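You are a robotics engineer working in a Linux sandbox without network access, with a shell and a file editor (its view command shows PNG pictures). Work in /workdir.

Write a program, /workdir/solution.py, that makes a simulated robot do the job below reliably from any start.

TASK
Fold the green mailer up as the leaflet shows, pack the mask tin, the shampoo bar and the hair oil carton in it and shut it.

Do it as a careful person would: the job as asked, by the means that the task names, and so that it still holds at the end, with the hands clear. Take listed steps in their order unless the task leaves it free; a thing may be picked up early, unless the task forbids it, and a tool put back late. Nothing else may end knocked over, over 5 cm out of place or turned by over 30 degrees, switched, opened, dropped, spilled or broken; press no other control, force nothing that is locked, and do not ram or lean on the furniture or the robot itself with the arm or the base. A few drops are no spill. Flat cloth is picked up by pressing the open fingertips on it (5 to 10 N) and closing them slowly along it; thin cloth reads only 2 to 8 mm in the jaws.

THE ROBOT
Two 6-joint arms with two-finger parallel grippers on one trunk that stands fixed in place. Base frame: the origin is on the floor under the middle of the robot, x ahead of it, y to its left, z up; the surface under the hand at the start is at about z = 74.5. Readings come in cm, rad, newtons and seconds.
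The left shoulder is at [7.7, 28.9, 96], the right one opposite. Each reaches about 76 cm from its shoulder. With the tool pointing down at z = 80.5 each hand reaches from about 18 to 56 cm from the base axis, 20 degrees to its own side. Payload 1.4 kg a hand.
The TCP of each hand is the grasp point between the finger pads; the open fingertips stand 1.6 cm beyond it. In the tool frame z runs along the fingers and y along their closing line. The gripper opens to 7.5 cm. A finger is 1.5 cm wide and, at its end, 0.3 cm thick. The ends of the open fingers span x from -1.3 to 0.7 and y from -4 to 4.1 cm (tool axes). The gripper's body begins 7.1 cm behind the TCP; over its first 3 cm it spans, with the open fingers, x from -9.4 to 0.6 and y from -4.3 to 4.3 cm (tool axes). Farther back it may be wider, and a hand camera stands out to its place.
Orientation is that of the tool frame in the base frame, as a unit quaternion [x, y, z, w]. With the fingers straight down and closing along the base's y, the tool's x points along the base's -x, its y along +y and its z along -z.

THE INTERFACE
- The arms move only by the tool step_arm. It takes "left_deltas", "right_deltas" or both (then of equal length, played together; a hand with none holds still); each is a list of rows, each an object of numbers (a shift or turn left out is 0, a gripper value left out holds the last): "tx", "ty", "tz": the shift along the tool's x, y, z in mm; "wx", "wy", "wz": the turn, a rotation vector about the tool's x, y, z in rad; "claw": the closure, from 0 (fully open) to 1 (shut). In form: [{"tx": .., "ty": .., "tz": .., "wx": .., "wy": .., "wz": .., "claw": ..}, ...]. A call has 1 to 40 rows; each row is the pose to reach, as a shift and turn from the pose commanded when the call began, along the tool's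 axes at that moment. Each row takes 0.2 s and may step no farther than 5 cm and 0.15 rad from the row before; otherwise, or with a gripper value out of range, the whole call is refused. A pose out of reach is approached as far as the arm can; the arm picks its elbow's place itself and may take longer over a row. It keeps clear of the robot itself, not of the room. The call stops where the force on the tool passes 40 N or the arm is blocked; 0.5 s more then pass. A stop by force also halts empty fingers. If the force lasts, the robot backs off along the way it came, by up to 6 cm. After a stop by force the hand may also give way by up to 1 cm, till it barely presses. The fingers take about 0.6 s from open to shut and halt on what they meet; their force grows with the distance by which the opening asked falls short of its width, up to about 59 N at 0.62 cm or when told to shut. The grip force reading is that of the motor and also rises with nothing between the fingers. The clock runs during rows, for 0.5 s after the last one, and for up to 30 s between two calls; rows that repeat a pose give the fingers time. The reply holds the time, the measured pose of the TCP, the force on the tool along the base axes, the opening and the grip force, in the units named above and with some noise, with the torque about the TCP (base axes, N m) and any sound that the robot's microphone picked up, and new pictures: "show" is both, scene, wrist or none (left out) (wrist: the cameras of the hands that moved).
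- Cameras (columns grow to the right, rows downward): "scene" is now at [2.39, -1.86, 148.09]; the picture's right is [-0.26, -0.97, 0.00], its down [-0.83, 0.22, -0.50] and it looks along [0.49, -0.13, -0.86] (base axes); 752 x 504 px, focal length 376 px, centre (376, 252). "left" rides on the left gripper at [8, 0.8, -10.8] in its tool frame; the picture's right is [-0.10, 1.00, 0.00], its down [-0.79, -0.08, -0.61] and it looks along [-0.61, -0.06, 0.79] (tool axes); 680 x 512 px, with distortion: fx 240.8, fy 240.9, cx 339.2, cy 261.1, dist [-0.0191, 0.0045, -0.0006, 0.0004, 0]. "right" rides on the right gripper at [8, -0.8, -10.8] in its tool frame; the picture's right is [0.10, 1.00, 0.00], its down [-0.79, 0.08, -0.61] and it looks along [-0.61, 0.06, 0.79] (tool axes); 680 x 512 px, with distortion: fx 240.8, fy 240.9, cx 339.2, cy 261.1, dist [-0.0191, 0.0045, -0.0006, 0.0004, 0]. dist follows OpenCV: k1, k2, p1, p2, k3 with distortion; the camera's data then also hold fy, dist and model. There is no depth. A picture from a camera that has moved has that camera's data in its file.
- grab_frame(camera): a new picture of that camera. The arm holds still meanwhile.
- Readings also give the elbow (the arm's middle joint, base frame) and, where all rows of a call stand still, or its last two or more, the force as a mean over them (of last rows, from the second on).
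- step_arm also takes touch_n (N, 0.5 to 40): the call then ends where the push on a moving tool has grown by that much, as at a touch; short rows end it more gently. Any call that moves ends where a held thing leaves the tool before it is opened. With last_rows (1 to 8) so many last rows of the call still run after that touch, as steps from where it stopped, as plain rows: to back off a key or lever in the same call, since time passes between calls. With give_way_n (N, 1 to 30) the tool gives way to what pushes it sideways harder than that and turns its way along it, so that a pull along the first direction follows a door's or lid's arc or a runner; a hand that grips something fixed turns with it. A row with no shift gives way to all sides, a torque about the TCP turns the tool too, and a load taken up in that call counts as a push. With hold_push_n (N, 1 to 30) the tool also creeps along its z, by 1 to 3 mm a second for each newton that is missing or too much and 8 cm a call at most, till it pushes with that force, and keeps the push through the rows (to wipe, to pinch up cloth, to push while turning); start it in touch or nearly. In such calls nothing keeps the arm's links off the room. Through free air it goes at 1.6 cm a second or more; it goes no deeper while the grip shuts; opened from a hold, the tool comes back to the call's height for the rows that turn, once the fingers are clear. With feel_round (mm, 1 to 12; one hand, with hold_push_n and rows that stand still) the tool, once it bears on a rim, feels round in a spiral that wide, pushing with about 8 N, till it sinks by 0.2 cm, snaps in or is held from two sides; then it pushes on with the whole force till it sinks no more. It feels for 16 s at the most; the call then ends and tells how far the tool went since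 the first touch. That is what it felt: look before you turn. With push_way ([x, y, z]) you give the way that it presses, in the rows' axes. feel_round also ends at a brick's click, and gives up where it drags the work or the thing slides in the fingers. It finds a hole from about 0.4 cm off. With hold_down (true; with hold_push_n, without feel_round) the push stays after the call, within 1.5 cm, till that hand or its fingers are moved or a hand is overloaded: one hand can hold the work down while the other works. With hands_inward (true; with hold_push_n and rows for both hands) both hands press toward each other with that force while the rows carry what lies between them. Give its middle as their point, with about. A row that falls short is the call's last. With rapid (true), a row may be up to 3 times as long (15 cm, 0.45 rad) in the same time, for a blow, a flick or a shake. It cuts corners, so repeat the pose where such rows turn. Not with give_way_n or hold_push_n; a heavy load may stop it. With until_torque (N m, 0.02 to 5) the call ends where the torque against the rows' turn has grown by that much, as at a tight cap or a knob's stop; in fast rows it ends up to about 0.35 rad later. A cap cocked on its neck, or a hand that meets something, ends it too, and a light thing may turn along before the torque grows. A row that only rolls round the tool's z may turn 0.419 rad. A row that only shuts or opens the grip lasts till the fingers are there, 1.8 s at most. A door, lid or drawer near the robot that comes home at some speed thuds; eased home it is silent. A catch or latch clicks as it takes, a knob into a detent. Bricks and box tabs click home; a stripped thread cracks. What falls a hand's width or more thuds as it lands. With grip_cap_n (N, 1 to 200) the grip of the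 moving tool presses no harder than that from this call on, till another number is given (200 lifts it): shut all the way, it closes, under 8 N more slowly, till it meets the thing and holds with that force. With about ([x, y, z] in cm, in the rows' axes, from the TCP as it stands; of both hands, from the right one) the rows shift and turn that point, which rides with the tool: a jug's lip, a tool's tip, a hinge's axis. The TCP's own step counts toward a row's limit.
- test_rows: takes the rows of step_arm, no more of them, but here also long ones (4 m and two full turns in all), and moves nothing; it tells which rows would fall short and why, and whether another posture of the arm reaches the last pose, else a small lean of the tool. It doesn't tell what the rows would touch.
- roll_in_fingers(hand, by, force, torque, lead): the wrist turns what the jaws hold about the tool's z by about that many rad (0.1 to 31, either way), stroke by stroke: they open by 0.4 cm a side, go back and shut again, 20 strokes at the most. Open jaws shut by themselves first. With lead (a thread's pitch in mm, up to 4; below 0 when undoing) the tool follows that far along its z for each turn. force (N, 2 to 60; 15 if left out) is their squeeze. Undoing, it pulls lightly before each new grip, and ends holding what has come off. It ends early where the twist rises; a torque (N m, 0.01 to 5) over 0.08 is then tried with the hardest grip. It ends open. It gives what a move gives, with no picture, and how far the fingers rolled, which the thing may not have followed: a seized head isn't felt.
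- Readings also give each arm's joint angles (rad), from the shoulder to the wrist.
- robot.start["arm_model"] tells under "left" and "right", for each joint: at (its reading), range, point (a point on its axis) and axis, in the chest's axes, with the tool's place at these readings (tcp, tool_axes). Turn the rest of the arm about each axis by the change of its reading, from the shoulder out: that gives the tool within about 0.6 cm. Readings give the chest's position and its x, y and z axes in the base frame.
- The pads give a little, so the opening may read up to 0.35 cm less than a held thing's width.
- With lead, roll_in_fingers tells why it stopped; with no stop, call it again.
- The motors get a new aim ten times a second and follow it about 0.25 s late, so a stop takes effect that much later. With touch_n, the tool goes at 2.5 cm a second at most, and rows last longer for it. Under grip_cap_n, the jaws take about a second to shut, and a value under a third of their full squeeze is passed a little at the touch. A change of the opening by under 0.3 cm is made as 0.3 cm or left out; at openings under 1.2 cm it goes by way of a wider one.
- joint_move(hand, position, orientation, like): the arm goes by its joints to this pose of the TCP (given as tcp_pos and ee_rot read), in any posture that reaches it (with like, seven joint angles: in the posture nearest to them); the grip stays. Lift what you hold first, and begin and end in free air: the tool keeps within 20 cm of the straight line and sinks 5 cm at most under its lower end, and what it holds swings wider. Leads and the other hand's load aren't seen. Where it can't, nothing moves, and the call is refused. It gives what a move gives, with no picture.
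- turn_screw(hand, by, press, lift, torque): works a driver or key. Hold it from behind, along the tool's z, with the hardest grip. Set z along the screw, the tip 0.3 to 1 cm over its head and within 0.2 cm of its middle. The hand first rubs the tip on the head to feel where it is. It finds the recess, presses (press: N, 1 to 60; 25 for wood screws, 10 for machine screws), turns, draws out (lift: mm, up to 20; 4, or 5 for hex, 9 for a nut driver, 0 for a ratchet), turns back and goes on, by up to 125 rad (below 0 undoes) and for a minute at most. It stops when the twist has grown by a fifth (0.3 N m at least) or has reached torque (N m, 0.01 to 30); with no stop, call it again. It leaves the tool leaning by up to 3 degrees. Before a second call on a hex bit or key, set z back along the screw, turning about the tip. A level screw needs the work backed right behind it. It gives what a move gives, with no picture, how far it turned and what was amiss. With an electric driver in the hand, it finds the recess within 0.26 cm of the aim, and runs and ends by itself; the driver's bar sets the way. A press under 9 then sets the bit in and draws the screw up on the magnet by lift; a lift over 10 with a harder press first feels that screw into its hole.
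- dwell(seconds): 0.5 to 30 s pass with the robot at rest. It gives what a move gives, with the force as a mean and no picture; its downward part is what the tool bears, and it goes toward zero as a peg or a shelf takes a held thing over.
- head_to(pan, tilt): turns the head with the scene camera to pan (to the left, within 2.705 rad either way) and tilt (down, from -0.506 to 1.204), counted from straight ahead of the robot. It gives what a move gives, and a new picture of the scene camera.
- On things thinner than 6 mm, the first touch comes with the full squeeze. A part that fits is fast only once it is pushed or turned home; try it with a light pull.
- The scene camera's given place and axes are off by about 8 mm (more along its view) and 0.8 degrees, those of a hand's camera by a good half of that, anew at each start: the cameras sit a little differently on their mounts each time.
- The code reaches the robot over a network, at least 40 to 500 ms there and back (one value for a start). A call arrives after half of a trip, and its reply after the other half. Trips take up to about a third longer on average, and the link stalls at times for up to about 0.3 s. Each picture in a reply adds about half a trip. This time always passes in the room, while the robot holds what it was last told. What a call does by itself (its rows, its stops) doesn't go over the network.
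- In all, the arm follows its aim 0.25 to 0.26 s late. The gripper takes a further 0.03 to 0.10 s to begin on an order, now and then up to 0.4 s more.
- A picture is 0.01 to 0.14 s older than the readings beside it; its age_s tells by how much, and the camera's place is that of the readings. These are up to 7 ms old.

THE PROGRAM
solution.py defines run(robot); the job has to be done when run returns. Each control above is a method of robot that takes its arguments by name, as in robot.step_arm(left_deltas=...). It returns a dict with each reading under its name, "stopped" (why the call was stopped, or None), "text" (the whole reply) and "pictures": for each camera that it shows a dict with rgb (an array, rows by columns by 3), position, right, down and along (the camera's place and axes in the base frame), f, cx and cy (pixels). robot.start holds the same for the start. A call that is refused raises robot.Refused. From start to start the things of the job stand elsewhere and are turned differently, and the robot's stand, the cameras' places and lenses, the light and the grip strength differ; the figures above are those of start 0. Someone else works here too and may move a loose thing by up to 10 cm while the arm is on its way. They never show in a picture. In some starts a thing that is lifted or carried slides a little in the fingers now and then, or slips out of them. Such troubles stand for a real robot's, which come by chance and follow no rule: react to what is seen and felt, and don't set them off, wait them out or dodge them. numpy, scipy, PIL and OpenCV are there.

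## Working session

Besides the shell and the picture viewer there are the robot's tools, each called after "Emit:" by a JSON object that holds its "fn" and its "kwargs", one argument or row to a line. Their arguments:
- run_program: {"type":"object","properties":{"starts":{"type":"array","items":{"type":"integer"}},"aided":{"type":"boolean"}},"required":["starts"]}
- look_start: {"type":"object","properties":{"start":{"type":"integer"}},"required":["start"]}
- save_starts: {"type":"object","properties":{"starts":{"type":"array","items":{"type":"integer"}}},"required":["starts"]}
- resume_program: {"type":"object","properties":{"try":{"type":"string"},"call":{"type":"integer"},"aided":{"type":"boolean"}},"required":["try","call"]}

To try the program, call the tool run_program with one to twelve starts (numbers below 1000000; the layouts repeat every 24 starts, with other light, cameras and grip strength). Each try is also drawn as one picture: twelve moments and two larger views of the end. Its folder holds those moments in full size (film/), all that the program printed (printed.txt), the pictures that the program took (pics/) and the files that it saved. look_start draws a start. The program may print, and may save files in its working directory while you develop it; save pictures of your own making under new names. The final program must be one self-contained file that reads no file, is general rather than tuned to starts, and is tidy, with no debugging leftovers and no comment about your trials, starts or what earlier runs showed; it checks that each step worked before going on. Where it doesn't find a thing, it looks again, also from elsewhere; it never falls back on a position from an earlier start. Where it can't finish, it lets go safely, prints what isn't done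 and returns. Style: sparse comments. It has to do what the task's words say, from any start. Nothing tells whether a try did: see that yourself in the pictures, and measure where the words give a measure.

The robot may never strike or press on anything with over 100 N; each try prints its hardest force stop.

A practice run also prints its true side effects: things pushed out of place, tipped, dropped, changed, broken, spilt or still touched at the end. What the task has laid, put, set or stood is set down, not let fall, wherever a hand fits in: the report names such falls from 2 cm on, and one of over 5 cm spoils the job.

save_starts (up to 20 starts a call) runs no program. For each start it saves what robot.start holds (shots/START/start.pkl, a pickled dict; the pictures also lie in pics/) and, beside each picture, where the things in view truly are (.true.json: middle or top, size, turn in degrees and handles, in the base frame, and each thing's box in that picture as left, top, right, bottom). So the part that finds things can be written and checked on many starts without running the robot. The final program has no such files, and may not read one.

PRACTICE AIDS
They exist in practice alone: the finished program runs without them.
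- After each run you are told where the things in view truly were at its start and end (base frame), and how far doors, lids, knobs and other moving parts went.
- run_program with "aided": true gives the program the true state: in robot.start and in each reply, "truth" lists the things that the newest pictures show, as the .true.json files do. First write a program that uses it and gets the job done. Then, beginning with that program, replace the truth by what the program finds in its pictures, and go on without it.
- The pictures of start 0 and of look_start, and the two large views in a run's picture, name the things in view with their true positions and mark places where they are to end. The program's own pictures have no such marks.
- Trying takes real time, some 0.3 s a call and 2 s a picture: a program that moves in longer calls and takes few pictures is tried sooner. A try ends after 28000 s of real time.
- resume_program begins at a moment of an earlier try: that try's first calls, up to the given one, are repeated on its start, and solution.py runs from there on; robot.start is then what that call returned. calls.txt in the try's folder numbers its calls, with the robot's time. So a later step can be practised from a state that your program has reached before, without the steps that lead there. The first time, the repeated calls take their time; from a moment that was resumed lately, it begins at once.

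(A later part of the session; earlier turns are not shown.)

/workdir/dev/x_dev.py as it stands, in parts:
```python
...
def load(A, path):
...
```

```bash
cd /workdir; cat dev/d_calib.py dev/e_fold.py
```

```text
# ---------------------------------------------------------------- calibration on the flat blank

def lying(x, y, yaw, z=0.0):
    return pose([x, y, TABLE + HALF_BOARD + z], rot(EZ, yaw))


def solve_calibration(cals, sightings, fingers, M):
    """Fits both arms and the blank's place to the hand cameras' sightings of the blank and of their own fingers."""
    data = {}
    for hand in HANDS:
        rows = []
        for view, C, H in sightings[hand]:
            q = joints(hand, view.read)[0]
            spread = np.linalg.inv(H) * 0.4 ** 2 + np.diag([0.05] * 3 + [0.09] * 3) ** 2
            rows.append((q, weight_torques(hand, q), view.slack, inv(view.read) @ view.given, C, np.linalg.inv(np.linalg.cholesky(spread))))
        data[hand] = [np.array(column) for column in zip(*rows)]

    def misses(x):
        cals['left'].x, cals['right'].x = x[:24], x[24:48]
        out = [(x[:48] - np.tile(Calibration.PRIOR, 2)) / np.tile(Calibration.SPREAD, 2)]
        for hand, cal in cals.items():
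            q, torques, slack, mount, C, weigh = data[hand]
            tips, pixels = fingers[hand]
            E = C @ inv(lying(*x[48:])) @ cal.stand() @ chain(hand, q + cal.slip(torques, slack))[0] @ mount @ cal.seat()
            out.append((weigh @ np.c_[E[:, :3, 3], np.degrees(rotvec(E[:, :3, :3]))][..., None]).ravel())
            out.append((sightings[hand][0][0].pixels(apply(inv(mount[0] @ cal.seat()), tips)) - pixels).ravel() / 0.5)
        return np.concatenate(out)

    x = np.r_[cals['left'].x, cals['right'].x, M[:2, 3], heading(M)]
    for k in range(12):
        r = misses(x)
        J = np.array([(misses(x + 1e-5 * e) - r) / 1e-5 for e in np.eye(len(x))]).T
        w = (1 + (r / (30 if k < 3 else 2.5)) ** 2) ** -0.5
        x = x - np.linalg.lstsq(J * w[:, None], r * w, rcond=None)[0]
    return lying(*x[48:]), np.median(np.abs(misses(x)[48:]))


def finger_ends(width):
    return np.array([[0.58, -width / 2 - 0.18, 1.58], [0.58, width / 2 + 0.18, 1.58]])


def fingertip_pixels(light, guess):
    """The end of each dark finger near its guessed pixel, in a picture of brightness."""
    found = []
    for u, v in np.round(guess).astype(int):
        patch = cv2.resize(light[v - 30:v + 40, u - 35:u + 35].astype(np.float32), None, fx=6, fy=6, interpolation=cv2.INTER_CUBIC)
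        dark, bright = np.percentile(patch, 5), np.median(patch[:120])
        for _ in range(2):
            _, labels = cv2.connectedComponents((patch < (dark + bright) / 2).astype(np.uint8))
            rows, cols = np.nonzero(labels == np.bincount(labels[-1], labels[-1] > 0).argmax())
            top, col = rows.min(), cols[rows < rows.min() + 9].mean()
            bright = np.median(patch[max(0, top - 30):max(1, top - 10), max(0, int(col) - 20):int(col) + 20])
        found.append([u - 35 + (col + 0.5) / 6 - 0.5, v - 30 + top / 6 - 0.5])
    return np.array(found)


def viewpoints(rig, hand, M):
    """Varied poses above the blank from which the hand's camera sees much of it."""
    s, arm, rng = SIDE[hand], rig.arm[hand], np.random.default_rng(0)
    view = rig.look(hand)
    mount, outline = inv(arm.at()) @ view.T, apply(M, blank_outline()[0])
    for k in range(3000):
        if k % 3:
            R = rot(EZ, -s * rng.uniform(-40, 120)) @ rot(EY, rng.uniform(-45, 25)) @ rot(EX, rng.uniform(-40, 40)) @ DOWN
        else:
            R = rot(EX, -s * rng.uniform(30, 55)) @ rot(EZ, -s * rng.uniform(-90, 110)) @ DOWN
        T = pose([rng.uniform(32, 52), s * rng.uniform(-12, 24), rng.uniform(82, 90)], R)
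        P = apply(inv(T @ mount), outline)
        uv = view.pixels(P)
        seen = (P[:, 2] > 4) & (np.linalg.norm(P, axis=1) < 38) & (uv > 15).all(1) & (uv < [665, 330]).all(1)
        if seen.mean() > 0.4 and arm.room(Aim(T)) > 0.1 and gap(T, arm.aim.T)[1] > 25 and rig.clear(hand, [T], floor=TABLE + 4.5):
            yield T


def calibrate(rig, M, count=14):
    """Calibrates both arms on the flat blank, which lies near M, and returns its pose."""
    sightings, fingers = {h: [] for h in HANDS}, {}
    for hand in HANDS:
        for _, T in zip(range(3 * count), viewpoints(rig, hand, M)):
            arrived = rig.go(hand, Aim(T, 7.5), step=4)
            view = rig.look(hand)
            fit = fit_blank(view, M)
            if arrived and fit:
                sightings[hand].append((view, *fit))
            if len(sightings[hand]) == count:
                break
        rig.park(hand)
        if len(sightings[hand]) < count // 2:
            raise Trouble('the hand cameras do not see the mailer')
        view, tips = sightings[hand][0][0], finger_ends(rig.arm[hand].width())
        light = np.percentile([seen[0].rgb.max(2) for seen in sightings[hand]], 75, axis=0)
        fingers[hand] = tips, fingertip_pixels(light, view.pixels(apply(inv(view.given) @ view.read, tips)))
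    M, miss = solve_calibration({h: rig.arm[h].cal for h in HANDS}, sightings, fingers, M)
    log('calibration', M[:2, 3], heading(M), miss, [len(v) for v in sightings.values()], *['\n%s' % rig.arm[h].cal.x for h in HANDS])
    for arm in rig.arm.values():
        arm.aim = Aim(arm.at(), arm.aim.width)
    return M


# ---------------------------------------------------------------- folding

def leaning(M, tip, away, tilt, camera, width=0.0, finger=0, push=(0, 0, 0), turn=0):
    """An aim given in the mailer's frame, the hand leaning toward `away`; finger +1 (-1) sets the
    fingertip on that (the other) side on the point."""
    spin = rot(EZ, turn)
    z, camera = spin @ -(unit(away) * sind(tilt) + EZ * cosd(tilt)), spin @ camera
    y = finger * width / 2 * np.sign(np.cross(z, camera) @ away)
    return Aim(M @ tool(np.array(tip, float), z, camera, y), width, M[:3, :3] @ np.array(push, float), (0, y, TIP))


class Swing:
    """The places that a panel passes as it turns about its crease, from along `out` toward `up`."""

    def __init__(self, hinge, out, up=EZ):
        self.hinge, self.out, self.up = np.array(hinge, float), out, up

    def normal(self, angle):
        return self.up * cosd(angle) - self.out * sind(angle)

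    def at(self, angle, radius, behind=0.0):
        return self.hinge + radius * (self.out * cosd(angle) + self.up * sind(angle)) - behind * self.normal(angle)


def crosswise(M):
    """With the lid to one side: the way to the robot in the mailer's frame, and the hands at front and lid."""
    return (-EX, 'right', 'left') if M[0, 0] > 0 else (EX, 'left', 'right')


def press_down(rig, hand, aim, push):
    rig.go(hand, aim.but(T=shifted(aim.T, 7 * EZ)), aim.but(T=shifted(aim.T, 0.8 * EZ)))
    return rig.move(0.7, **{hand: [aim, aim.but(push=push)]})


def lift_off(rig, hand, height=8):
    aim = rig.arm[hand].aim.but(push=(0, 0, 0))
    rig.go(hand, aim, aim.but(T=shifted(aim.T, height * EZ)))


def start_front_wall(rig, M):
    """Butts the flat front wall's edge hard enough to carry it up by friction, so that it stays a little raised."""
    near, hand, holder = crosswise(M)
    wall = Swing((0, -5.65, 0) - 3 * near, -EY)

    def finger(tip, push=(0, 0, 0)):
        return leaning(M, tip, -EY, 10, near, 1.5, 1, push, turn=-20 * near[0])
    start, edge = wall.at(0, 7.05), wall.at(0, 6.05)
    rig.go(hand, finger(start + 8 * EZ), finger(start + 0.7 * EZ))
    press_down(rig, holder, leaning(M, (0, 3, 0.3) - 3 * near, EY, 36, near), M[:3, :3] @ (0, -6, -19))
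    rig.go(hand, finger(start), finger(start, (0, 0, -5)), finger(edge, (0, 4, -5)), finger(edge, (0, 14, -5)), step=0.7)
    rig.go(hand, finger(edge, (0, 14, 0)), *[finger(wall.at(a, 6.05), (0, 14, 0.5 - a / 20)) for a in (12, 22, 34)], step=0.7)
    report(rig, hand, 'flick', M)
    rig.go(hand, finger(wall.at(34, 6.5)), finger(wall.at(28, 9)))


def raise_front_wall(rig, M):
    """Runs an open finger under the raised edge and lifts the wall half way."""
    near, hand, holder = crosswise(M)
    wall = Swing((0, -5.65, 0) - 3 * near, -EY)

    def finger(tip, push=(0, 0, 0)):
        return leaning(M, tip, -EY, 35, near, 2.5, 1, push)
    rig.move(**{hand: finger(wall.at(6, 7.5)), holder: rig.arm[holder].aim.but(push=M[:3, :3] @ (0, -3, -18))})
    rig.go(hand, finger(wall.at(1, 7.3), (0, 0, -1.5)), finger(wall.at(1, 5.8), (0, 2, -1.5)), finger(wall.at(5, 4.6), (0, 4, 0)),
           *[finger(wall.at(a, 5, 0.15), 4.5 * wall.normal(a)) for a in (20, 40, 60, 75, 88)], step=0.7)
    report(rig, hand, 'raise', M)
    rig.go(hand, finger(wall.at(60, 5, 0.15)), finger(wall.at(35, 8.5)), finger(wall.at(60, 12)), step=1.5)
    lift_off(rig, holder)


def fold_back_wall(rig, M, front, top=162):
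    """Tips the blank by its front wall to get a hand under the lid, then holds the base and folds the back wall over."""
    near, holder, hand = crosswise(M)
    wall, lever_ = Swing((0, 5.65, 0), EY), Swing((0, -5.65, 0) - 2.5 * near, -EY)

    def wedge(tip, tilt=60, push=(0, 0, 0)):
        return leaning(M, tip, EY, tilt, near, push=push)

    def presser(angle, behind=-0.3, push=(0, 0, 0)):
        return leaning(M, lever_.at(angle, 4.8, behind), -EY, 10, near, push=push)
    rig.move(**{hand: [wedge((0, 20, 10), 45), wedge((0, 30.5, 6)), wedge((0, 30.5, 1))], holder: presser(front + 25, -3)})
    rig.go(holder, presser(front + 10), *[presser(a, push=(0, 0, -2)) for a in np.linspace(front, 0, 4)], presser(0, push=(0, 0, -8)), step=1)
    truth(rig, 'tipped')
    rig.go(hand, wedge((0, 17, 1)), step=1.5)
    rig.go(holder, presser(0), presser(front / 2), presser(front + 15), presser(front + 25, -3), step=1.2)
    truth(rig, 'resting')
    hold = leaning(M, (0, -1.5, 0.3), -EY, 52, near)
    rig.go(holder, hold.but(T=shifted(hold.T, 4 * EZ)))
    rig.go(holder, hold, hold.but(push=M[:3, :3] @ (0, 3, -18)), step=0.8)
    truth(rig, 'held')

    def finger(a, force, along=0):
        return wedge(wall.at(a, 5.2, 0.45), np.interp(a, [60, 120], [60, 35]), force * wall.normal(a + along))
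    rig.go(hand, wedge((0, 11.5, 1)), *[finger(a, 1.5 + a / 30) for a in np.linspace(30, 122, 8)], finger(132, 8.5, 30), step=1)
    rig.go(holder, hold, hold.but(T=shifted(hold.T, -3 * hold.T[:3, 2])), leaning(M, (0, -21, 13), -EY, 52, near), step=2)
    report(rig, hand, 'alone', M); truth(rig, 'alone')
    for a in np.linspace(132, top, 4)[1:]:
        rig.go(hand, finger(a, 9, max(0, 162 - a)), step=0.5)
        report(rig, hand, 'more', M); truth(rig, 'more')
    rig.note(rig.robot.dwell(seconds=8))
    report(rig, hand, 'back', M); truth(rig, 'over')
    rig.go(hand, *[finger(a, max(0, (a - 100) / 9), max(0, 162 - a)) for a in np.linspace(top, 80, 7)], wedge((0, 16, 5), 55), wedge((0, 24, 10), 45), step=1)


def pinching(box, x, slant, camera, width=0.0, push=(0, 0, 0), radius=2.6):
    """An aim with the fingers on both sides of the front wall, the hand slanting along it toward +x."""
    tip, up = box.point('front', x, -5.65 - radius), box.frames()['front'][:3, :3] @ -EY
    T = tool(tip, -(up * cosd(slant) + EX * sind(slant)), camera * EX)
    return Aim(box.M @ T, width, box.M[:3, :3] @ np.array(push, float))


def stand_front_wall(rig, box, top=104):
    """Takes the half-raised front wall between the fingers and rolls it up about its crease."""
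    near, hand, _ = crosswise(box.M)
    low = max(box.angle['front'], 42)

    def grip(angle, width=0.0, push=0, radius=2.6):
        return pinching(box.folded({'front': angle}), 3 * near[0], 0, near[0], width, (0, 0, -push), radius)
    rig.travel(hand, grip(low, 4, radius=8.5), box.cloud())
    rig.go(hand, grip(low, 4), step=1.5)
    rig.go(hand, grip(low + 8, 2, 1), grip(low + 14, 0, 4), step=0.6)
    report(rig, hand, 'pinched', box.M); truth(rig, 'pinched')
    rig.go(hand, *[grip(a, 0, 7) for a in np.linspace(low + 14, top, 6)], step=1)
    rig.note(rig.robot.dwell(seconds=6))
    report(rig, hand, 'rolled', box.M); truth(rig, 'rolled')
    rig.go(hand, *[grip(a, 0, 3) for a in np.linspace(top, 62, 5)], grip(62, 3), grip(62, 3, radius=9), step=1.2)


def take_front_wall(rig, hand, box, x, slant, camera, push=0):
    rig.travel(hand, pinching(box, x, slant, camera, 2.4, radius=8.5), box.cloud())
    rig.go(hand, pinching(box, x, slant, camera, 2.4), step=1.5)
    rig.go(hand, pinching(box, x, slant, camera), pinching(box, x, slant, camera, push=(0, 0, -push)), step=0.7)


def leave_front_wall(rig, hand, box, x, slant, camera):
    rig.go(hand, pinching(box, x, slant, camera), pinching(box, x, slant, camera, 2.4), step=0.7)
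    rig.go(hand, pinching(box, x, slant, camera, 2.4, radius=9), step=1.5)


def shift_mailer(rig, box, goal):
    """Slides the mailer by its front wall as far toward a pose as one grip allows."""
    stages, best = [Mailer(blend(box.M, goal, s), box.angle) for s in np.linspace(0, 1, 13)], (1, 0)
    for hand, slant, camera in product(HANDS, (0, -30, 30), (1, -1)):
        grip, arm, rooms = (3 * np.sign(slant or SIDE[hand]), slant, camera), rig.arm[hand], []
        for stage in stages:
            aim = pinching(stage, *grip)
            parts, room = capsules(hand, aim.T, 2.4), min(arm.room(aim), arm.room(pinching(stage, *grip, radius=9)))
            if room < 0.12 or slab_gap(parts) < 3 or point_gaps(aim.T, 2.4, parts, stage.cloud(['lid', 'tuck', ('wing', 1), ('wing', -1)])).min() < 2:
                break
            rooms.append(room)
        if (len(rooms), min(rooms, default=0)) > best[:2]:
            best = len(rooms), min(rooms), hand, grip
    if best[0] < 2:
        raise Trouble('no hand can move the mailer')
    count, _, hand, grip = best
    log('shift', best)
    take_front_wall(rig, hand, box, *grip)
    rig.go(hand, *[pinching(stage, *grip) for stage in stages[:count]], step=1.2)
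    leave_front_wall(rig, hand, stages[count - 1], *grip)
    rig.travel(hand, parked(hand), stages[count - 1].cloud())
    return stages[count - 1]


def slanted(s, azimuth, tilt, roll):
    """A hand's orientation at the mailer's end s: leaning out (azimuth 0) or to the front (90),
    with the camera below it (roll 0) or round to the side."""
    away = np.array([s * cosd(azimuth), -sind(azimuth), 0])
    z = -(away * sind(tilt) + EZ * cosd(tilt))
    return tool(np.zeros(3), z, rot(z, s * roll) @ (away * cosd(tilt) - EZ * sind(tilt)))[:3, :3]


def touching(box, name, spot, R, force=0.0, off=0.0, width=0.0, finger=0):
    """An aim that brings a fingertip of the hand, oriented R, as near to a spot on a panel's outer face as it can come."""
    frame, point = box.frames()[name], (0, finger * (width / 2 + 0.1), TIP)
    normal, cover = frame[:3, 2], apply(frame, COVER[name])
    T = pose(apply(frame, (*spot, -0.4)) - R @ point, R)
    while gripper_gaps(T, width, cover).min() < HALF_BOARD:
        T = shifted(T, -0.05 * normal)
    return Aim(box.M @ shifted(T, -off * normal), width, box.M[:3, :3] @ normal * force, point)


def end_hand(s):
    """With the front wall toward the robot: the hand at the mailer's end s."""
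    return 'right' if s > 0 else 'left'


def hold_front_wall(rig, box, s, angle=86, push=10):
    """The hand at end s takes the front wall and holds it upright."""
    grip = 4 * s, 40 * s, s
    take_front_wall(rig, end_hand(s), box, *grip, push=3)
    stages = [box.folded({'front': a}) for a in np.linspace(box.angle['front'], angle, 4)]
    rig.go(end_hand(s), *[pinching(stage, *grip, push=(0, 0, -push)) for stage in stages], step=1)
    return stages[-1]


def release_front_wall(rig, box, s, angle):
    grip = 4 * s, 40 * s, s
    stages = [box.folded({'front': a}) for a in np.linspace(box.angle['front'], angle, 4)]
    rig.go(end_hand(s), *[pinching(stage, *grip, push=(0, 0, -3)) for stage in stages], step=1)
    leave_front_wall(rig, end_hand(s), stages[-1], *grip)
    return stages[-1]


def fold_ear(rig, box, name, top=150):
    (kind, s), hand = name, end_hand(name[1])

    def finger(a, force=0, off=0):
        R = slanted(s, np.interp(a, [0, 120], [0, 45]), 55, 90) if kind == 'back ear' else slanted(s, np.interp(a, [0, 60], [20, 0]), 47, 0)
        return touching(box.folded({name: a}), name, (13.9 * s, 8.8 if kind == 'back ear' else -8.8), R, force, off)
    start = finger(box.angle[name], off=1)
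    rig.travel(hand, start, box.cloud())
    rig.go(hand, *[finger(a, 1.5 + a / 100) for a in np.linspace(box.angle[name], top, 11)], step=1)
    rig.note(rig.robot.dwell(seconds=5))
    report(rig, hand, 'ear', box.M); truth(rig, 'over', hand)
    rig.go(hand, *[finger(a) for a in np.linspace(top, 68, 6)], finger(68, off=1.5), step=1.5)
    return box.folded({name: 84})


def side_hand(s, out, forward):
    """A hand's orientation at the end s, closing across the side wall and leaning outward and to the front."""
    return rot(EX, forward) @ rot(EY, s * out) @ np.column_stack([-EY, -EX, -EZ])


def side_stage(box, s, outer, upper):
    return box.folded({('outer', s): outer, ('top', s): upper, ('inner', s): upper})


def side_finger(box, s, outer, upper, force=0.0, off=0.0, y=-0.5):
    """The leading finger on the inner wall at a stage of rolling the side over."""
    turned = outer + 2 * upper
    R = side_hand(s, np.interp(turned, [30, 110, 180], [58, 32, 0]), np.interp(turned, [20, 100], [0, 40]))
    width = np.interp(turned, [110, 170], [0, 7.3])
    stage = side_stage(box, s, outer, upper)
    if turned > 180:
        width = np.clip(9.82 + 0.15 - s * stage.point(('inner', s), 21.7 * s, y, -0.4)[0] + np.interp(turned, [180, 220], [1.5, 0.25]), 0, 7.3)
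    return touching(stage, ('inner', s), (21.7 * s, y), R, force, off, width, s)


def along_fingers(box, tip, R, width=0.0, back=0.0, push=(0, 0, 0)):
    return Aim(box.M @ pose(np.array(tip) - (TIP + back) * R[:, 2], R), width, box.M[:3, :3] @ np.array(push, float))


def clamp_walls(rig, box, s):
    """Stands the front and back wall upright and leaves the hand at the other end clamping both ears there."""
    hand, holder = end_hand(s), end_hand(-s)

    def on_ear(a, width=0.0, back=0.0):
        tip = box.folded({'back': a}).point(('back ear', s), 12.4 * s, 9)
        return along_fingers(box, tip, rot(EX, a - 90) @ side_hand(s, 0, 38), width, back)

    def on_ears(width=0.0, back=0.0):
        return along_fingers(box, (-9.5 * s, 0.6, 1.0), side_hand(s, 0, 36), width, back)
    start = box.angle['back']
    rig.travel(hand, on_ear(start, 3, 6), box.cloud())
    rig.go(hand, on_ear(start, 3), on_ear(start), step=1)
    rig.go(hand, *[on_ear(a) for a in np.linspace(start, 92, 5)], step=0.7)
    report(rig, hand, 'back', box.M); truth(rig, 'up', hand)
    box = box.folded({'back': 90})
    rig.travel(holder, on_ears(3.4, 8), box.cloud())
    rig.go(holder, on_ears(3.4), step=1.2)
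    rig.settle(holder)
    rig.go(holder, on_ears(), step=0.7, grip=6)
    report(rig, holder, 'ears', box.M); truth(rig, 'ears', holder)
    rig.go(hand, on_ear(92, 3), on_ear(92, 3, 7), step=1.2)
    truth(rig, 'let go', holder)
    box = hold_front_wall(rig, box, s, 96, 6)
    report(rig, hand, 'front', box.M); truth(rig, 'front', holder)
    rig.go(holder, on_ears(), grip=200)
    box = release_front_wall(rig, box, s, 90)
    report(rig, holder, 'clamped', box.M); truth(rig, 'clamped', holder)
    return box


def roll_side(rig, box, s):
    hand, holder = end_hand(s), end_hand(-s)
    hold, edge = rig.arm[holder].aim, np.array([-9.82 * s, 0, -HALF_BOARD])
    tipped = box.M @ pose(edge, rot(EY, -4 * s)) @ pose(-edge) @ inv(box.M)

    def wedge(x, z):
        return Aim(box.M @ pose(np.array([x * s, -0.5, z]) - TIP * side_hand(s, 58, 0)[:, 2], side_hand(s, 58, 0)), 0)
    rig.travel(hand, wedge(25, 1.5), box.cloud())
    rig.move(1, **{hand: wedge(24.5, 0.5), holder: hold.but(T=tipped @ hold.T, push=(0, 0, 0))})
    truth(rig, 'rolled', hand)
    rig.go(hand, wedge(21.8, 0.6), side_finger(box, s, 11, 6), step=1)
    rig.go(holder, hold.but(T=inv(tipped) @ hold.T, push=(0, 0, -8)), step=0.5)
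    rig.go(hand, *[side_finger(box, s, a, 12, 1.6) for a in np.linspace(20, 90, 8)], step=1)
    report(rig, hand, 'outer', box.M); truth(rig, 'outer', hand)
    rig.go(holder, hold.but(push=(0, 0, -8)), step=0.5)
    rig.go(hand, *[side_finger(box, s, 90, b, np.interp(b, [20, 55, 75], [3, 3.5, 1])) for b in (20, 28, 36, 45, 52, 60, 66, 72, 78)], step=0.7)
    report(rig, hand, 'upper', box.M); truth(rig, 'upper', hand)


def lock_side(rig, box, s):
    """Leans the gripper's heel on the rolled wall and squeezes it until both tabs click into their slots."""
    hand, R, heel = end_hand(s), side_hand(s, 0, 46), np.array([0.6, 0, -7.1])

    def pressing(z, width, force=0, y=-3.6):
        x = 9.3 - 0.3 * max(0, width - 1.3)
        return Aim(box.M @ pose(np.array([x * s, y, z]) - R @ heel, R), width, (0, 0, -force), heel)
    before = rig.clicks
    rig.go(hand, pressing(8, 3.2, y=-5), pressing(8, 3.2), pressing(7.1, 3.2), pressing(7, 3.2, 8), step=0.7)
    for force in (12, 16, 20, 22, 22, 22):
        rig.go(hand, pressing(6.9, 0, force), step=0.4)
        rig.go(hand, pressing(6.9, 1.3, force), step=0.4)
        report(rig, hand, force, box.M); truth(rig, 'lock', hand)
        if rig.clicks >= before + 2:
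            break
    rig.go(hand, pressing(7, 2.2), pressing(7.6, 2.2), step=0.7)
    return rig.clicks >= before + 2


def on_side(box, s, width=0.0, back=0.0, push=0):
    """An aim with the fingers on both sides of the wall at the end s."""
    return along_fingers(box, (9.5 * s, 0.6, 1.0), side_hand(s, 0, 36), width, back, (0, 0, -push))
```

```bash
cd /workdir; cat dev/f_items.py dev/g_lid.py dev/x_dev.py dev/e1.py dev/off.py dev/lib.py dev/mont.py
```

```text
# ---------------------------------------------------------------- the three things

class Thing:
    """A thing to pack. Its frame: origin in the middle of its underside, x the way that the fingers close on it."""

    def __init__(self, name, size, slot, is_round=False):
        self.name, self.size, self.round, self.T = name, np.array(size), is_round, None
        self.slot = pose((slot, 0.4, HALF_BOARD))

    def turns(self):
        return [pose((0, 0, 0), rot(EZ, a)) for a in range(0, 360, 15 if self.round else 180)]

    def outline(self):
        w, d, _ = self.size / 2
        if self.round:
            return np.array([(w * cosd(a), w * sind(a), 0) for a in range(0, 360, 20)])
        return np.array([(w, -d, 0), (w, d, 0), (-w, d, 0), (-w, -d, 0)])

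    def cloud(self, T=None):
        rim = along_outline(self.outline(), 0.9)[0]
        return apply(self.T if T is None else T, np.r_[rim + 0.8 * EZ, rim + self.size[2] * EZ, rim / 2 + self.size[2] * EZ])

    def grip(self, lean, skew=0):
        R = rot(EZ, skew) @ rot(EX, lean) @ np.column_stack([EY, EX, -EZ])
        return pose((self.size[2] - 0.75) * EZ - (TIP - 0.55) * R[:, 2], R)


def new_things():
    return [Thing('mask tin', (5.5, 5.5, 2.4), -3.0, True), Thing('shampoo bar', (4.0, 5.6, 2.0), 3.75), Thing('hair oil carton', (2.4, 7.2, 2.2), 0.3)]


def grip_room(rig, hand, T, width, points, rise):
    """The smallest margin, in reach or in distance, of a hand that comes down from above."""
    margins = []
    for height in (0, rise / 2, rise):
        E = shifted(T, height * EZ)
        parts = capsules(hand, E, width)
        margins += [10 * rig.arm[hand].room(Aim(E)) - 0.7, slab_gap(parts) - 2, point_gaps(E, width, parts, points).min() + 0.3]
    return min(margins)


def choose_grip(rig, thing, goals, points, skews=(0,)):
    """The hand, its grip and the poses to take the thing at and to set it in, for the first goal that allows one."""
    for goal in goals:
        best = (0, None)
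        for hand, lean, skew in product(HANDS, (0, -12, 12, -22, 22, -32, 30, -44), skews):
            G, ends = thing.grip(lean, skew), []
            for T, width, turns in ((thing.T, 7.5, thing.turns()), (goal, thing.size[0] + 0.5, thing.turns()[::12 if thing.round else 1])):
                ways = [T @ turn for turn in turns if rig.arm[hand].room(Aim(T @ turn @ G)) > 0.07]
                ends.append(max(((grip_room(rig, hand, E @ G, width, points, 8), k) for k, E in enumerate(ways)), default=(-1, 0)) + (ways,))
            score = min(ends[0][0], 1) * min(ends[1][0], 1) * (1 - abs(lean) / 80 - abs(skew) / 150) * (min(ends[0][0], ends[1][0]) > 0)
            if score > best[0]:
                best = score, (hand, G, *(ways[k] for _, k, ways in ends))
        if best[1]:
            return best[1]
    return None


def carry(rig, thing, hand, G, start, goal, points, height):
    """Takes the thing up, carries it at a height and sets it down."""
    shut, free = thing.size[0], thing.size[0] + 0.5
    rig.travel(hand, Aim(shifted(start @ G, 5 * EZ), 7.5), np.r_[points, thing.cloud()])
    rig.go(hand, Aim(shifted(start @ G, 1.5 * EZ)))
    rig.settle(hand)
    rig.go(hand, Aim(start @ G), step=1)
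    rig.go(hand, Aim(start @ G, 0), grip=18)
    report(rig, hand, 'taken')
    up, over = shifted(start, height * EZ), shifted(goal, (start[2, 3] + height - goal[2, 3]) * EZ)
    rig.go(hand, Aim(up @ G), step=1.5)
    report(rig, hand, 'up')
    rig.travel(hand, Aim(over @ G), points)
    rig.settle(hand)
    rig.go(hand, Aim(shifted(goal, 0.6 * EZ) @ G), step=1.2)
    rig.settle(hand)
    report(rig, hand, 'over')
    rig.go(hand, Aim(goal @ G, push=(0, 0, -2)), step=0.4)
    report(rig, hand, 'down')
    rig.go(hand, Aim(goal @ G, free), step=4)
    report(rig, hand, 'open')
    rig.go(hand, Aim(over @ G), step=1)
    thing.T = goal


def spread_things(rig, hand, box, carton, points):
    """Opens the fingers between the tin and the bar, which slides them apart to leave room for the carton."""
    T = box.M @ shifted(carton.slot @ pose((0, 0, 0), rot(EZ, 180)) @ carton.grip(-32), -0.5 * EZ)
    rig.travel(hand, Aim(shifted(T, 7 * EZ), 0), points)
    rig.go(hand, Aim(shifted(T, 2.2 * EZ)), step=1.5)
    rig.settle(hand)
    rig.go(hand, Aim(T), step=1)
    rig.go(hand, Aim(T, 3.8), step=0.3)
    rig.go(hand, Aim(T, 2), Aim(shifted(T, 7 * EZ)), step=1.2)


# ---------------------------------------------------------------- the lid

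def wing_finger(box, s, a, force=0.0, off=0.0):
    """The leading finger on a wing, while the other one passes behind the lid, which gives way to the push."""
    z = -(EY * cosd(66) + s * EX * sind(66))
    R = box.frames()['lid'][:3, :3] @ tool(np.zeros(3), z, -s * np.cross(EZ, z))[:3, :3]
    radius, width = np.interp(a, [90, 150], [4.2, 3.4]), np.interp(a, [95, 110, 140, 160], [6.2, 5.4, 2.6, 1.2])
    give = np.interp(a, [0, 20, 50, 100], [0, 13, 13, 0]) * (force > 0)
    stage = box.folded({('wing', s): a, 'lid': box.angle['lid'] + give})
    return touching(stage, ('wing', s), ((8.7 + radius) * s, 17.6), R, force, off, width, np.sign(R[:, 1] @ box.normal('lid')))


def fold_wing(rig, box, s, top=160):
    hand, name = end_hand(s), ('wing', s)
    start = box.angle[name]
    rig.travel(hand, wing_finger(box, s, start, off=1.5), box.cloud())
    for part in np.split(np.linspace(start, top, 16), 4):
        rig.go(hand, *[wing_finger(box, s, a, np.interp(a, [0, 20, 100, 140], [1, 3, 3, 0])) for a in part], step=1)
        report(rig, hand, 'wing %.0f' % part[-1], box.M); truth(rig, 'over')
    rig.note(rig.robot.dwell(seconds=6))
    truth(rig, 'held', hand)
    rig.go(hand, *[wing_finger(box, s, a) for a in np.linspace(top, 75, 6)], wing_finger(box, s, 75, off=1.5), step=1.2)
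    return box.folded({name: 90})


def on_tuck(box, width=0.0, back=0.0, slant=50):
    z = -(EY * cosd(slant) + EX * sind(slant))
    return Aim(box.M @ box.frames()['tuck'] @ tool(np.array([3.5, 26.3, 0]) - back * z, z, np.cross(EZ, z)), width)


def fold_tuck(rig, box, top=104):
    """Pinches the tuck flap and rolls it forward about its crease, the lid leaning back to make room."""
    def grip(a, width=0.0, back=0.0):
        return on_tuck(box.folded({'tuck': a, 'lid': box.angle['lid'] - np.interp(a, [30, 100], [6, 20]) * min(a / 30, 1)}), width, back)
    start = box.angle['tuck']
    rig.travel('right', grip(start, 3.5, 6.5), box.cloud())
    rig.go('right', grip(start, 3.5), grip(start), step=1.2)
    report(rig, 'right', 'pinched', box.M); truth(rig, 'pinched')
    for part in np.split(np.linspace(start, top, 12), 3):
        rig.go('right', *map(grip, part), step=1.2)
        report(rig, 'right', 'tuck %.0f' % part[-1], box.M); truth(rig, 'over')
    rig.note(rig.robot.dwell(seconds=6))
    rig.go('right', *map(grip, np.linspace(top, 68, 5)), on_tuck(box.folded({'tuck': 68, 'lid': -6})), step=1.2)
    report(rig, 'right', 'back', box.M); truth(rig, 'back')
    rig.go('right', on_tuck(box.folded({'tuck': 64, 'lid': -4}), 3.5), on_tuck(box.folded({'tuck': 64, 'lid': -4}), 3.5, 7), step=1.2)
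    return box.folded({'tuck': 62})


def astride_lid(box, lid, tuck, lean, push, spare=0.0, width=None):
    """The front fingertip on the tuck flap and the rear one on the lid or `spare` off it; with a width, only the rear one."""
    stage = box.folded({'lid': lid, 'tuck': tuck})
    R = rot(EX, lean) @ rot(EY, 32) @ np.column_stack([EX, -EY, -EZ])
    corner, normal = np.array([0.5, 0, TIP]), stage.normal('lid')
    front, rear = stage.point('tuck', 0.5, 26.9, -HALF_BOARD), stage.point('lid', 0.5, 19.3, -HALF_BOARD)
    if width is None:
        width = np.clip((front - rear) @ normal / (R[:, 1] @ normal) + spare, 0, 7.5)
        tip, point = front, corner + width / 2 * EY
    else:
        tip, point = rear, corner - width / 2 * EY
    return Aim(box.M @ pose(tip - R @ point, R), width, (0, 0, -push), corner)


def close_lid(rig, box):
    """Takes lid and tuck flap between the fingers, lowers them until the flap is behind the front wall, and presses the lid home."""
    hand, lid, tuck = 'right', box.angle['lid'], box.angle['tuck']
    first = astride_lid(box, lid, tuck, 10, 0, 1.5)
    rig.travel(hand, first.but(T=shifted(first.T, 2 * EZ)), box.cloud())
    rig.go(hand, first, step=1)
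    FOLLOW.append(lambda hand: (report(rig, hand, '', box.M), truth(rig, '')))
    rig.follow(hand, *[astride_lid(box, *stage) for stage in (
        (lid + 3, 80, 8, 2.5, 0.8), (lid + 6, 100, 6, 4.5, 0.2), (12, 122, 8, 5), (35, 122, 18, 3.5), (55, 122, 30, 3), (67, 120, 36, 3))], step=1.2)
    snap(rig, hand)
    rig.follow(hand, astride_lid(box, 70, 0, 10, 3, width=4.4), astride_lid(box, 73, 0, -5, 3, width=6.2), step=2.5)
    snap(rig, hand)
    for force in (5, 12):
        rig.go(hand, astride_lid(box, 90, 0, -5, force, width=6.2), step=0.6)
        FOLLOW[0](hand)
    rig.note(rig.robot.dwell(seconds=6))
    lift_off(rig, hand, 10)
    return box.folded({'lid': 90, 'tuck': 90})

import pickle
np.set_printoptions(precision=2, suppress=True, linewidth=200)
LOG = open('log.txt', 'w')
def log(*a):
    print(*a, file=LOG, flush=True)

_note = Rig.note
def noting(self, reply):
    _note(self, reply)
    for k, v in reply.items():
        if not re.match(r'(left|right)_|(left|right) joints|chest|head pan|t$|text|stopped|pictures|truth|arm_model|taken|stops so far', k): log('EXTRA', reply['t'], k, v)
Rig.note = noting

def report(A, hand, tag='', M=np.eye(4)):
    arm = A.arm[hand]
    D, C = inv(M) @ arm.at(), inv(M) @ arm.aim.T
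    p = apply(C, arm.aim.point)
    log(tag, hand[0], 't', A.reply['t'], 'aim', p, 'err', apply(D, arm.aim.point) - p, 'rot', np.degrees(rotvec(D[:3, :3] @ C[:3, :3].T)).round(1),
        'F', (arm.exerts() @ M[:3, :3]).round(1), 'w', arm.width(), A.reply[hand + '_grasp_force'], A.reply['stopped'] or '', '')

def short(n):
    return ''.join(w[0] for w in n.split()[2:]).upper() if n != 'green mailer lid' else 'lid'

SEEN = [None]
def truth(A, tag='', cam='scene'):
    r = A.robot.grab_frame(camera=cam)
    T = r.get('truth') or []
    m = [t for t in T if t['name'] == 'green mailer']
    d = {short(t['name']): round(t['now']) for t in T if 'now' in t}
    p = [(*t['centre'], t['yaw'], t['tilt']) for t in m]
    if p == SEEN[0]: p = []
    elif p: SEEN[0] = p
    log('   ', tag, *p, ' '.join(f'{k}={v}' for k, v in sorted(d.items()) if v))
    return d

NCALL = [0]
def save(A, name, **more):
    arms = {h: dict(x=a.cal.x, sent=a.sent, slack=a.slack, trim=a.trim, aim=vars(a.aim)) for h, a in A.arm.items()}
    pickle.dump(dict(arms=arms, seat=A.scene_seat, t=A.reply['t'], **more), open(name + '.pkl', 'wb'))
    log('saved', name, 't', A.reply['t'])

def load(A, path):
    d = pickle.load(open('/workdir/runs/' + path + '.pkl', 'rb'))
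    for h, a in A.arm.items():
        if 'arms' in d:
            s = d['arms'][h]
            a.cal.x, a.sent, a.slack, a.trim, a.aim = s['x'], s['sent'], s['slack'], s['trim'], Aim(**s['aim'])
        else:
            a.cal.x, a.sent = d['cal'][h], d['sent'][h]
            a.aim = Aim(a.at(), a.width())
    A.scene_seat = d['seat']
    return d

def lean(az, tilt):
    return rot(EZ, az) @ np.array([np.sin(np.radians(tilt)), 0, -np.cos(np.radians(tilt))])


def true_pose(A):
    r = A.robot.grab_frame(camera='scene')
    t = [t for t in r['truth'] if t['name'] == 'green mailer'][0]
    return lying(*t['centre'][:2], t['yaw'])

def snap(A, *cams):
    for c in cams: A.robot.grab_frame(camera=c)



NAMES = dict(FW='front', BW='back', lid='lid', TF='tuck')
for c, s in (('L', -1), ('R', 1)):
    NAMES.update({c + 'OW': ('outer', s), c + 'WT': ('top', s), c + 'IW': ('inner', s), c + 'FE': ('front ear', s), c + 'BE': ('back ear', s), c + 'LW': ('wing', s)})

def true_box(A, G, box=None, tag='', cam='scene'):
    r = A.robot.grab_frame(camera=cam)
    T = r.get('truth') or []
    d = {short(t['name']): t['now'] for t in T if 'now' in t}
    m = [t for t in T if t['name'] == 'green mailer']
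    log('   ', tag, *[(*t['centre'], t['yaw'], t['tilt']) for t in m], ' '.join(f'{k}={round(v)}' for k, v in sorted(d.items()) if round(v)))
    M = G @ lying(*m[0]['centre'][:2], m[0]['yaw']) if m else box.M
    return Mailer(M, {**(box.angle if box else {}), **{NAMES[k]: v for k, v in d.items()}})

def gaps(A, hand, aim, box, skip=()):
    w = aim.width if aim.width is not None else A.arm[hand].aim.width
    parts = capsules(hand, aim.T, w)
    g = {n: point_gaps(aim.T, w, parts, box.cloud([n])).min() for n in PANELS if n not in skip}
    o = A.arm[OTHER[hand]]
    near = ' '.join(f"{n if isinstance(n, str) else n[0] + '+-'[n[1] < 0]}={v:.1f}" for n, v in sorted(g.items(), key=lambda e: e[1])[:3])
    return f'room {A.arm[hand].room(aim):.2f} slab {slab_gap(parts):.1f} low {lowest(parts) - TABLE:.1f} arm {arm_gap(parts, capsules(o.hand, o.aim.T, o.aim.width)):.1f} | {near}'

def true_things(A, G, things, cam='scene', M=None):
    T = {t['name']: t for t in A.robot.grab_frame(camera=cam).get('truth') or []}
    for th in things:
        if th.name in T:
            t = T[th.name]
            th.T = G @ pose([*t['centre'][:2], t['centre'][2] - th.size[2] / 2], rot(EZ, t['yaw']))
            if 'green mailer' in T:
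                m = T['green mailer']; E = inv(lying(*m['centre'][:2], m['yaw'])) @ inv(G) @ th.T
                log('    ', th.name, E[:3, 3], round(heading(E)), t['tilt'])

FOLLOW = []


def run(robot):
    A = Rig(robot)
    d = load(A, '020_start13/cal'); M = d['M']
    G = M @ inv(true_pose(A))
    log(M[:2, 3], heading(M))
    for R, w, F in ((DOWN, 0, 6), (DOWN, 2.5, 6), (None, 0, 6)):
        M = G @ true_pose(A)
        pivot = apply(M, (0, 3, 0))
        def aims(a, z=0.0, push=0, drag=0):
            out = {}
            for h in HANDS:
                r = rot(EZ, a) @ (EY * SIDE[h] * 11)
                Rh = R if R is not None else rot(EX, -20 * SIDE[h]) @ DOWN
                tip = pivot + r + (0.15 + z) * EZ
                out[h] = Aim(pose(tip - TIP * Rh[:, 2], Rh), w, -push * EZ + drag * np.cross(EZ, unit(r)))
            return out
        def seq(*L): return {h: [x[h] for x in L] for h in HANDS}
        A.move(3, **seq(aims(-8, 8), aims(-8, 1)))
        A.move(0.7, **seq(aims(-8), aims(-8, push=F)))
        truth(A, 'down')
        A.move(0.7, **seq(*[aims(a, push=F, drag=0.38 * F) for a in (-8, -2, 4, 8)]))
        for h in HANDS: report(A, h, 'end')
        A.move(1, **seq(aims(8, push=F), aims(8), aims(8, 8)))
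        truth(A, 'turned')
# offline stand-in: a rig with nominal arms, no robot
import os, time
exec(open('/workdir/dev/lib.py').read())
os.chdir('/workdir/tmp'); exec(open('/workdir/dev/x_dev.py').read()); log = print
class Fake:
    start = pickle.load(open('/workdir/shots/6/start.pkl', 'rb'))
A = Rig(Fake)
def put(hand, aim): A.arm[hand].aim = aim
for h in HANDS: put(h, Aim(pose([30, 34 * SIDE[h], 95], DOWN), 7.5))
import glob, pickle, sys
for f in sorted(glob.glob('/workdir/dev/[a-w]_*.py')): exec(compile(open(f).read(), f, 'exec'))
sys.path.insert(0, '/workdir/dev')
from mont import mont
np.set_printoptions(precision=2, suppress=True, linewidth=200)
def unview(d):
    v = View.__new__(View); v.__dict__.update(d); return v
import json
def pic(path):
    d = json.load(open(path + '.json')); d['rgb'] = cv2.imread(path + '.png')[..., ::-1]
    return d
import sys, cv2, numpy as np, glob
def mont(files, out, cols=2, scale=1.0):
    ims=[]
    for f in files:
        im=cv2.imread(f) if isinstance(f,str) else f
        im=cv2.resize(im,None,fx=scale,fy=scale,interpolation=cv2.INTER_AREA if scale<1 else cv2.INTER_CUBIC)
        if isinstance(f,str): cv2.putText(im,f.split('/')[-1][:-4],(4,16),0,0.5,(0,0,255),1)
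        ims.append(im)
    H=max(i.shape[0] for i in ims);W=max(i.shape[1] for i in ims)
    rows=(len(ims)+cols-1)//cols
    M=np.zeros((H*rows,W*cols,3),np.uint8)
    for k,i in enumerate(ims): M[k//cols*H:k//cols*H+i.shape[0],k%cols*W:k%cols*W+i.shape[1]]=i
    cv2.imwrite(out,M)
if __name__=='__main__':
    mont(sys.argv[3:],'/workdir/tmp/m.png',int(sys.argv[1]),float(sys.argv[2]))
```

```bash
cd /workdir; ls shots/0 shots/0/pics; python3 -c "
import json
d=json.load(open('shots/0/pics/000_scene.true.json'))
for t in (d if isinstance(d,list) else d.get('things',d)):
    print(t)
" | cut -c1-420 | head -30; cat shots/0/pics/000_scene.json; ls -la --time-style=full-iso runs | tail -8; ls tmp | head -80
```

```text
shots/0:
pics
start.pkl

shots/0/pics:
000_left.json
000_left.png
000_left.true.json
000_right.json
000_right.png
000_right.true.json
000_scene.json
000_scene.png
000_scene.true.json
{'name': 'green mailer', 'centre': [48.2, -8.5, 74.6], 'size': [19.6, 11.3, 0.3], 'yaw': -40.0, 'tilt': 0, 'foot_top_z': [74.5, 74.8], 'box': [311, 201, 389, 285]}
{'name': 'mask tin', 'centre': [39.2, -44.5, 75.7], 'size': [5.5, 5.5, 2.4], 'yaw': -125.0, 'tilt': 0, 'foot_top_z': [74.5, 76.9], 'box': [504, 225, 531, 250]}
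{'name': 'green mailer inside', 'top': [48.5, -8.2, 74.8], 'size': [15.2, 8.6], 'yaw': -40.0}
{'name': 'shampoo bar', 'centre': [41.8, 23.9, 75.5], 'size': [4.0, 5.6, 2.0], 'yaw': -8.0, 'tilt': 0, 'foot_top_z': [74.5, 76.5], 'box': [192, 285, 224, 309]}
{'name': 'hair oil carton', 'centre': [67.3, 26.2, 75.6], 'size': [2.4, 7.2, 2.2], 'yaw': 138.0, 'tilt': 0, 'foot_top_z': [74.5, 76.7], 'box': [186, 202, 205, 216]}
{'name': 'green mailer left inner wall', 'centre': [33.0, 4.4, 74.6], 'handles': [[31.3, 5.9, 74.6]], 'moves': 'turns', 'axis': [0.65, 0.76, 0.0], 'pivot': [35.4, 2.3, 74.6], 'now': 0.0, 'shut_open': [90.0, 0.0], 'box': [280, 292, 339, 339]}
{'name': 'green mailer left wall top', 'centre': [35.6, 2.1, 74.6], 'moves': 'turns', 'axis': [0.65, 0.76, 0.0], 'pivot': [35.9, 1.9, 74.6], 'now': 0.0, 'shut_open': [90.0, 0.0], 'box': [295, 289, 341, 313]}
{'name': 'green mailer left outer wall', 'centre': [38.3, -0.1, 74.6], 'moves': 'turns', 'axis': [0.65, 0.76, 0.0], 'pivot': [40.7, -2.2, 74.6], 'now': -0.0, 'shut_open': [90.0, 0.0], 'box': [295, 265, 357, 311]}
{'name': 'green mailer left back ear', 'centre': [44.7, 5.8, 74.6], 'handles': [[42.9, 6.8, 74.6]], 'moves': 'turns', 'axis': [0.65, 0.76, 0.0], 'pivot': [46.7, 4.4, 74.6], 'now': 0.0, 'shut_open': [90.0, 0.0], 'box': [281, 259, 310, 282]}
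{'name': 'green mailer left front ear', 'centre': [33.5, -7.4, 74.6], 'handles': [[32.2, -5.8, 74.6]], 'moves': 'turns', 'axis': [0.65, 0.76, 0.0], 'pivot': [35.2, -9.2, 74.6], 'now': -0.0, 'shut_open': [90.0, 0.0], 'box': [348, 285, 383, 314]}
{'name': 'green mailer front wall', 'centre': [42.5, -15.2, 74.6], 'moves': 'turns', 'axis': [-0.76, 0.65, 0.0], 'pivot': [44.5, -12.8, 74.6], 'now': 0.0, 'shut_open': [90.0, 0.0], 'box': [357, 223, 419, 297]}
{'name': 'green mailer left lid wing', 'centre': [51.1, 11.9, 74.6], 'handles': [[50.1, 14.3, 74.6]], 'moves': 'turns', 'axis': [0.65, 0.76, 0.0], 'pivot': [52.8, 10.3, 74.6], 'now': 0.0, 'shut_open': [90.0, 0.0], 'box': [261, 244, 282, 261]}
{'name': 'green mailer back wall', 'centre': [53.9, -1.8, 74.6], 'moves': 'turns', 'axis': [0.76, -0.65, 0.0], 'pivot': [51.9, -4.2, 74.6], 'now': -0.0, 'shut_open': [90.0, 0.0], 'box': [295, 193, 352, 264]}
{'name': 'green mailer right front ear', 'centre': [51.7, -22.9, 74.6], 'handles': [[53.5, -23.9, 74.6]], 'moves': 'turns', 'axis': [-0.65, -0.76, 0.0], 'pivot': [49.7, -21.5, 74.6], 'now': -0.0, 'shut_open': [90.0, 0.0], 'box': [399, 205, 420, 228]}
{'name': 'green mailer lid', 'centre': [59.5, 4.7, 74.6], 'moves': 'turns', 'axis': [0.76, -0.65, 0.0], 'pivot': [55.9, 0.6, 74.6], 'now': -0.0, 'shut_open': [90.0, 0.0], 'box': [272, 181, 327, 246]}
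{'name': 'green mailer right outer wall', 'centre': [58.1, -17.0, 74.6], 'moves': 'turns', 'axis': [-0.65, -0.76, 0.0], 'pivot': [55.7, -14.9, 74.6], 'now': -0.0, 'shut_open': [90.0, 0.0], 'box': [353, 183, 403, 214]}
{"position": [2.39, -1.86, 148.09], "right": [-0.2578, -0.9662, 0.0], "down": [-0.8341, 0.2225, -0.5048], "along": [0.4877, -0.1301, -0.8632], "f": 375.9, "cx": 376.0, "cy": 252.0, "age_s": 0.034}drwxr-xr-x  4 agent agent 4096 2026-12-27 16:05:55.086674662 +0000 049_start6
drwxr-xr-x  4 agent agent 4096 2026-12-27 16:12:55.218670578 +0000 050_start6
drwxr-xr-x  4 agent agent 4096 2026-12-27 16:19:27.986666760 +0000 051_start6
drwxr-xr-x  4 agent agent 4096 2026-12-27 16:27:51.206661868 +0000 052_start6
drwxr-xr-x  4 agent agent 4096 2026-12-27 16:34:25.090658039 +0000 053_start6
drwxr-xr-x  4 agent agent 4096 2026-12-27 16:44:54.098651924 +0000 054_start6
drwxr-xr-x  4 agent agent 4096 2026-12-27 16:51:17.086648201 +0000 055_start6
drwxr-xr-x  4 agent agent 4096 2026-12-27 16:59:45.154643262 +0000 056_start13
ba.py
c2.py
c3.py
c4.py
cal.py
clear.py
crops.py
f.py
fing.py
fits.pkl
fits2.pkl
g.py
g_lid_055.py
geo.py
k.py
kin0.py
log.txt
m.png
m2.png
r.py
rect.py
sheet.py
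sheet0.png
sheet1.png
sheet2.png
sheet3.png
t.py
t1.py
templ.png
top.py
top2.py
w1.py
```

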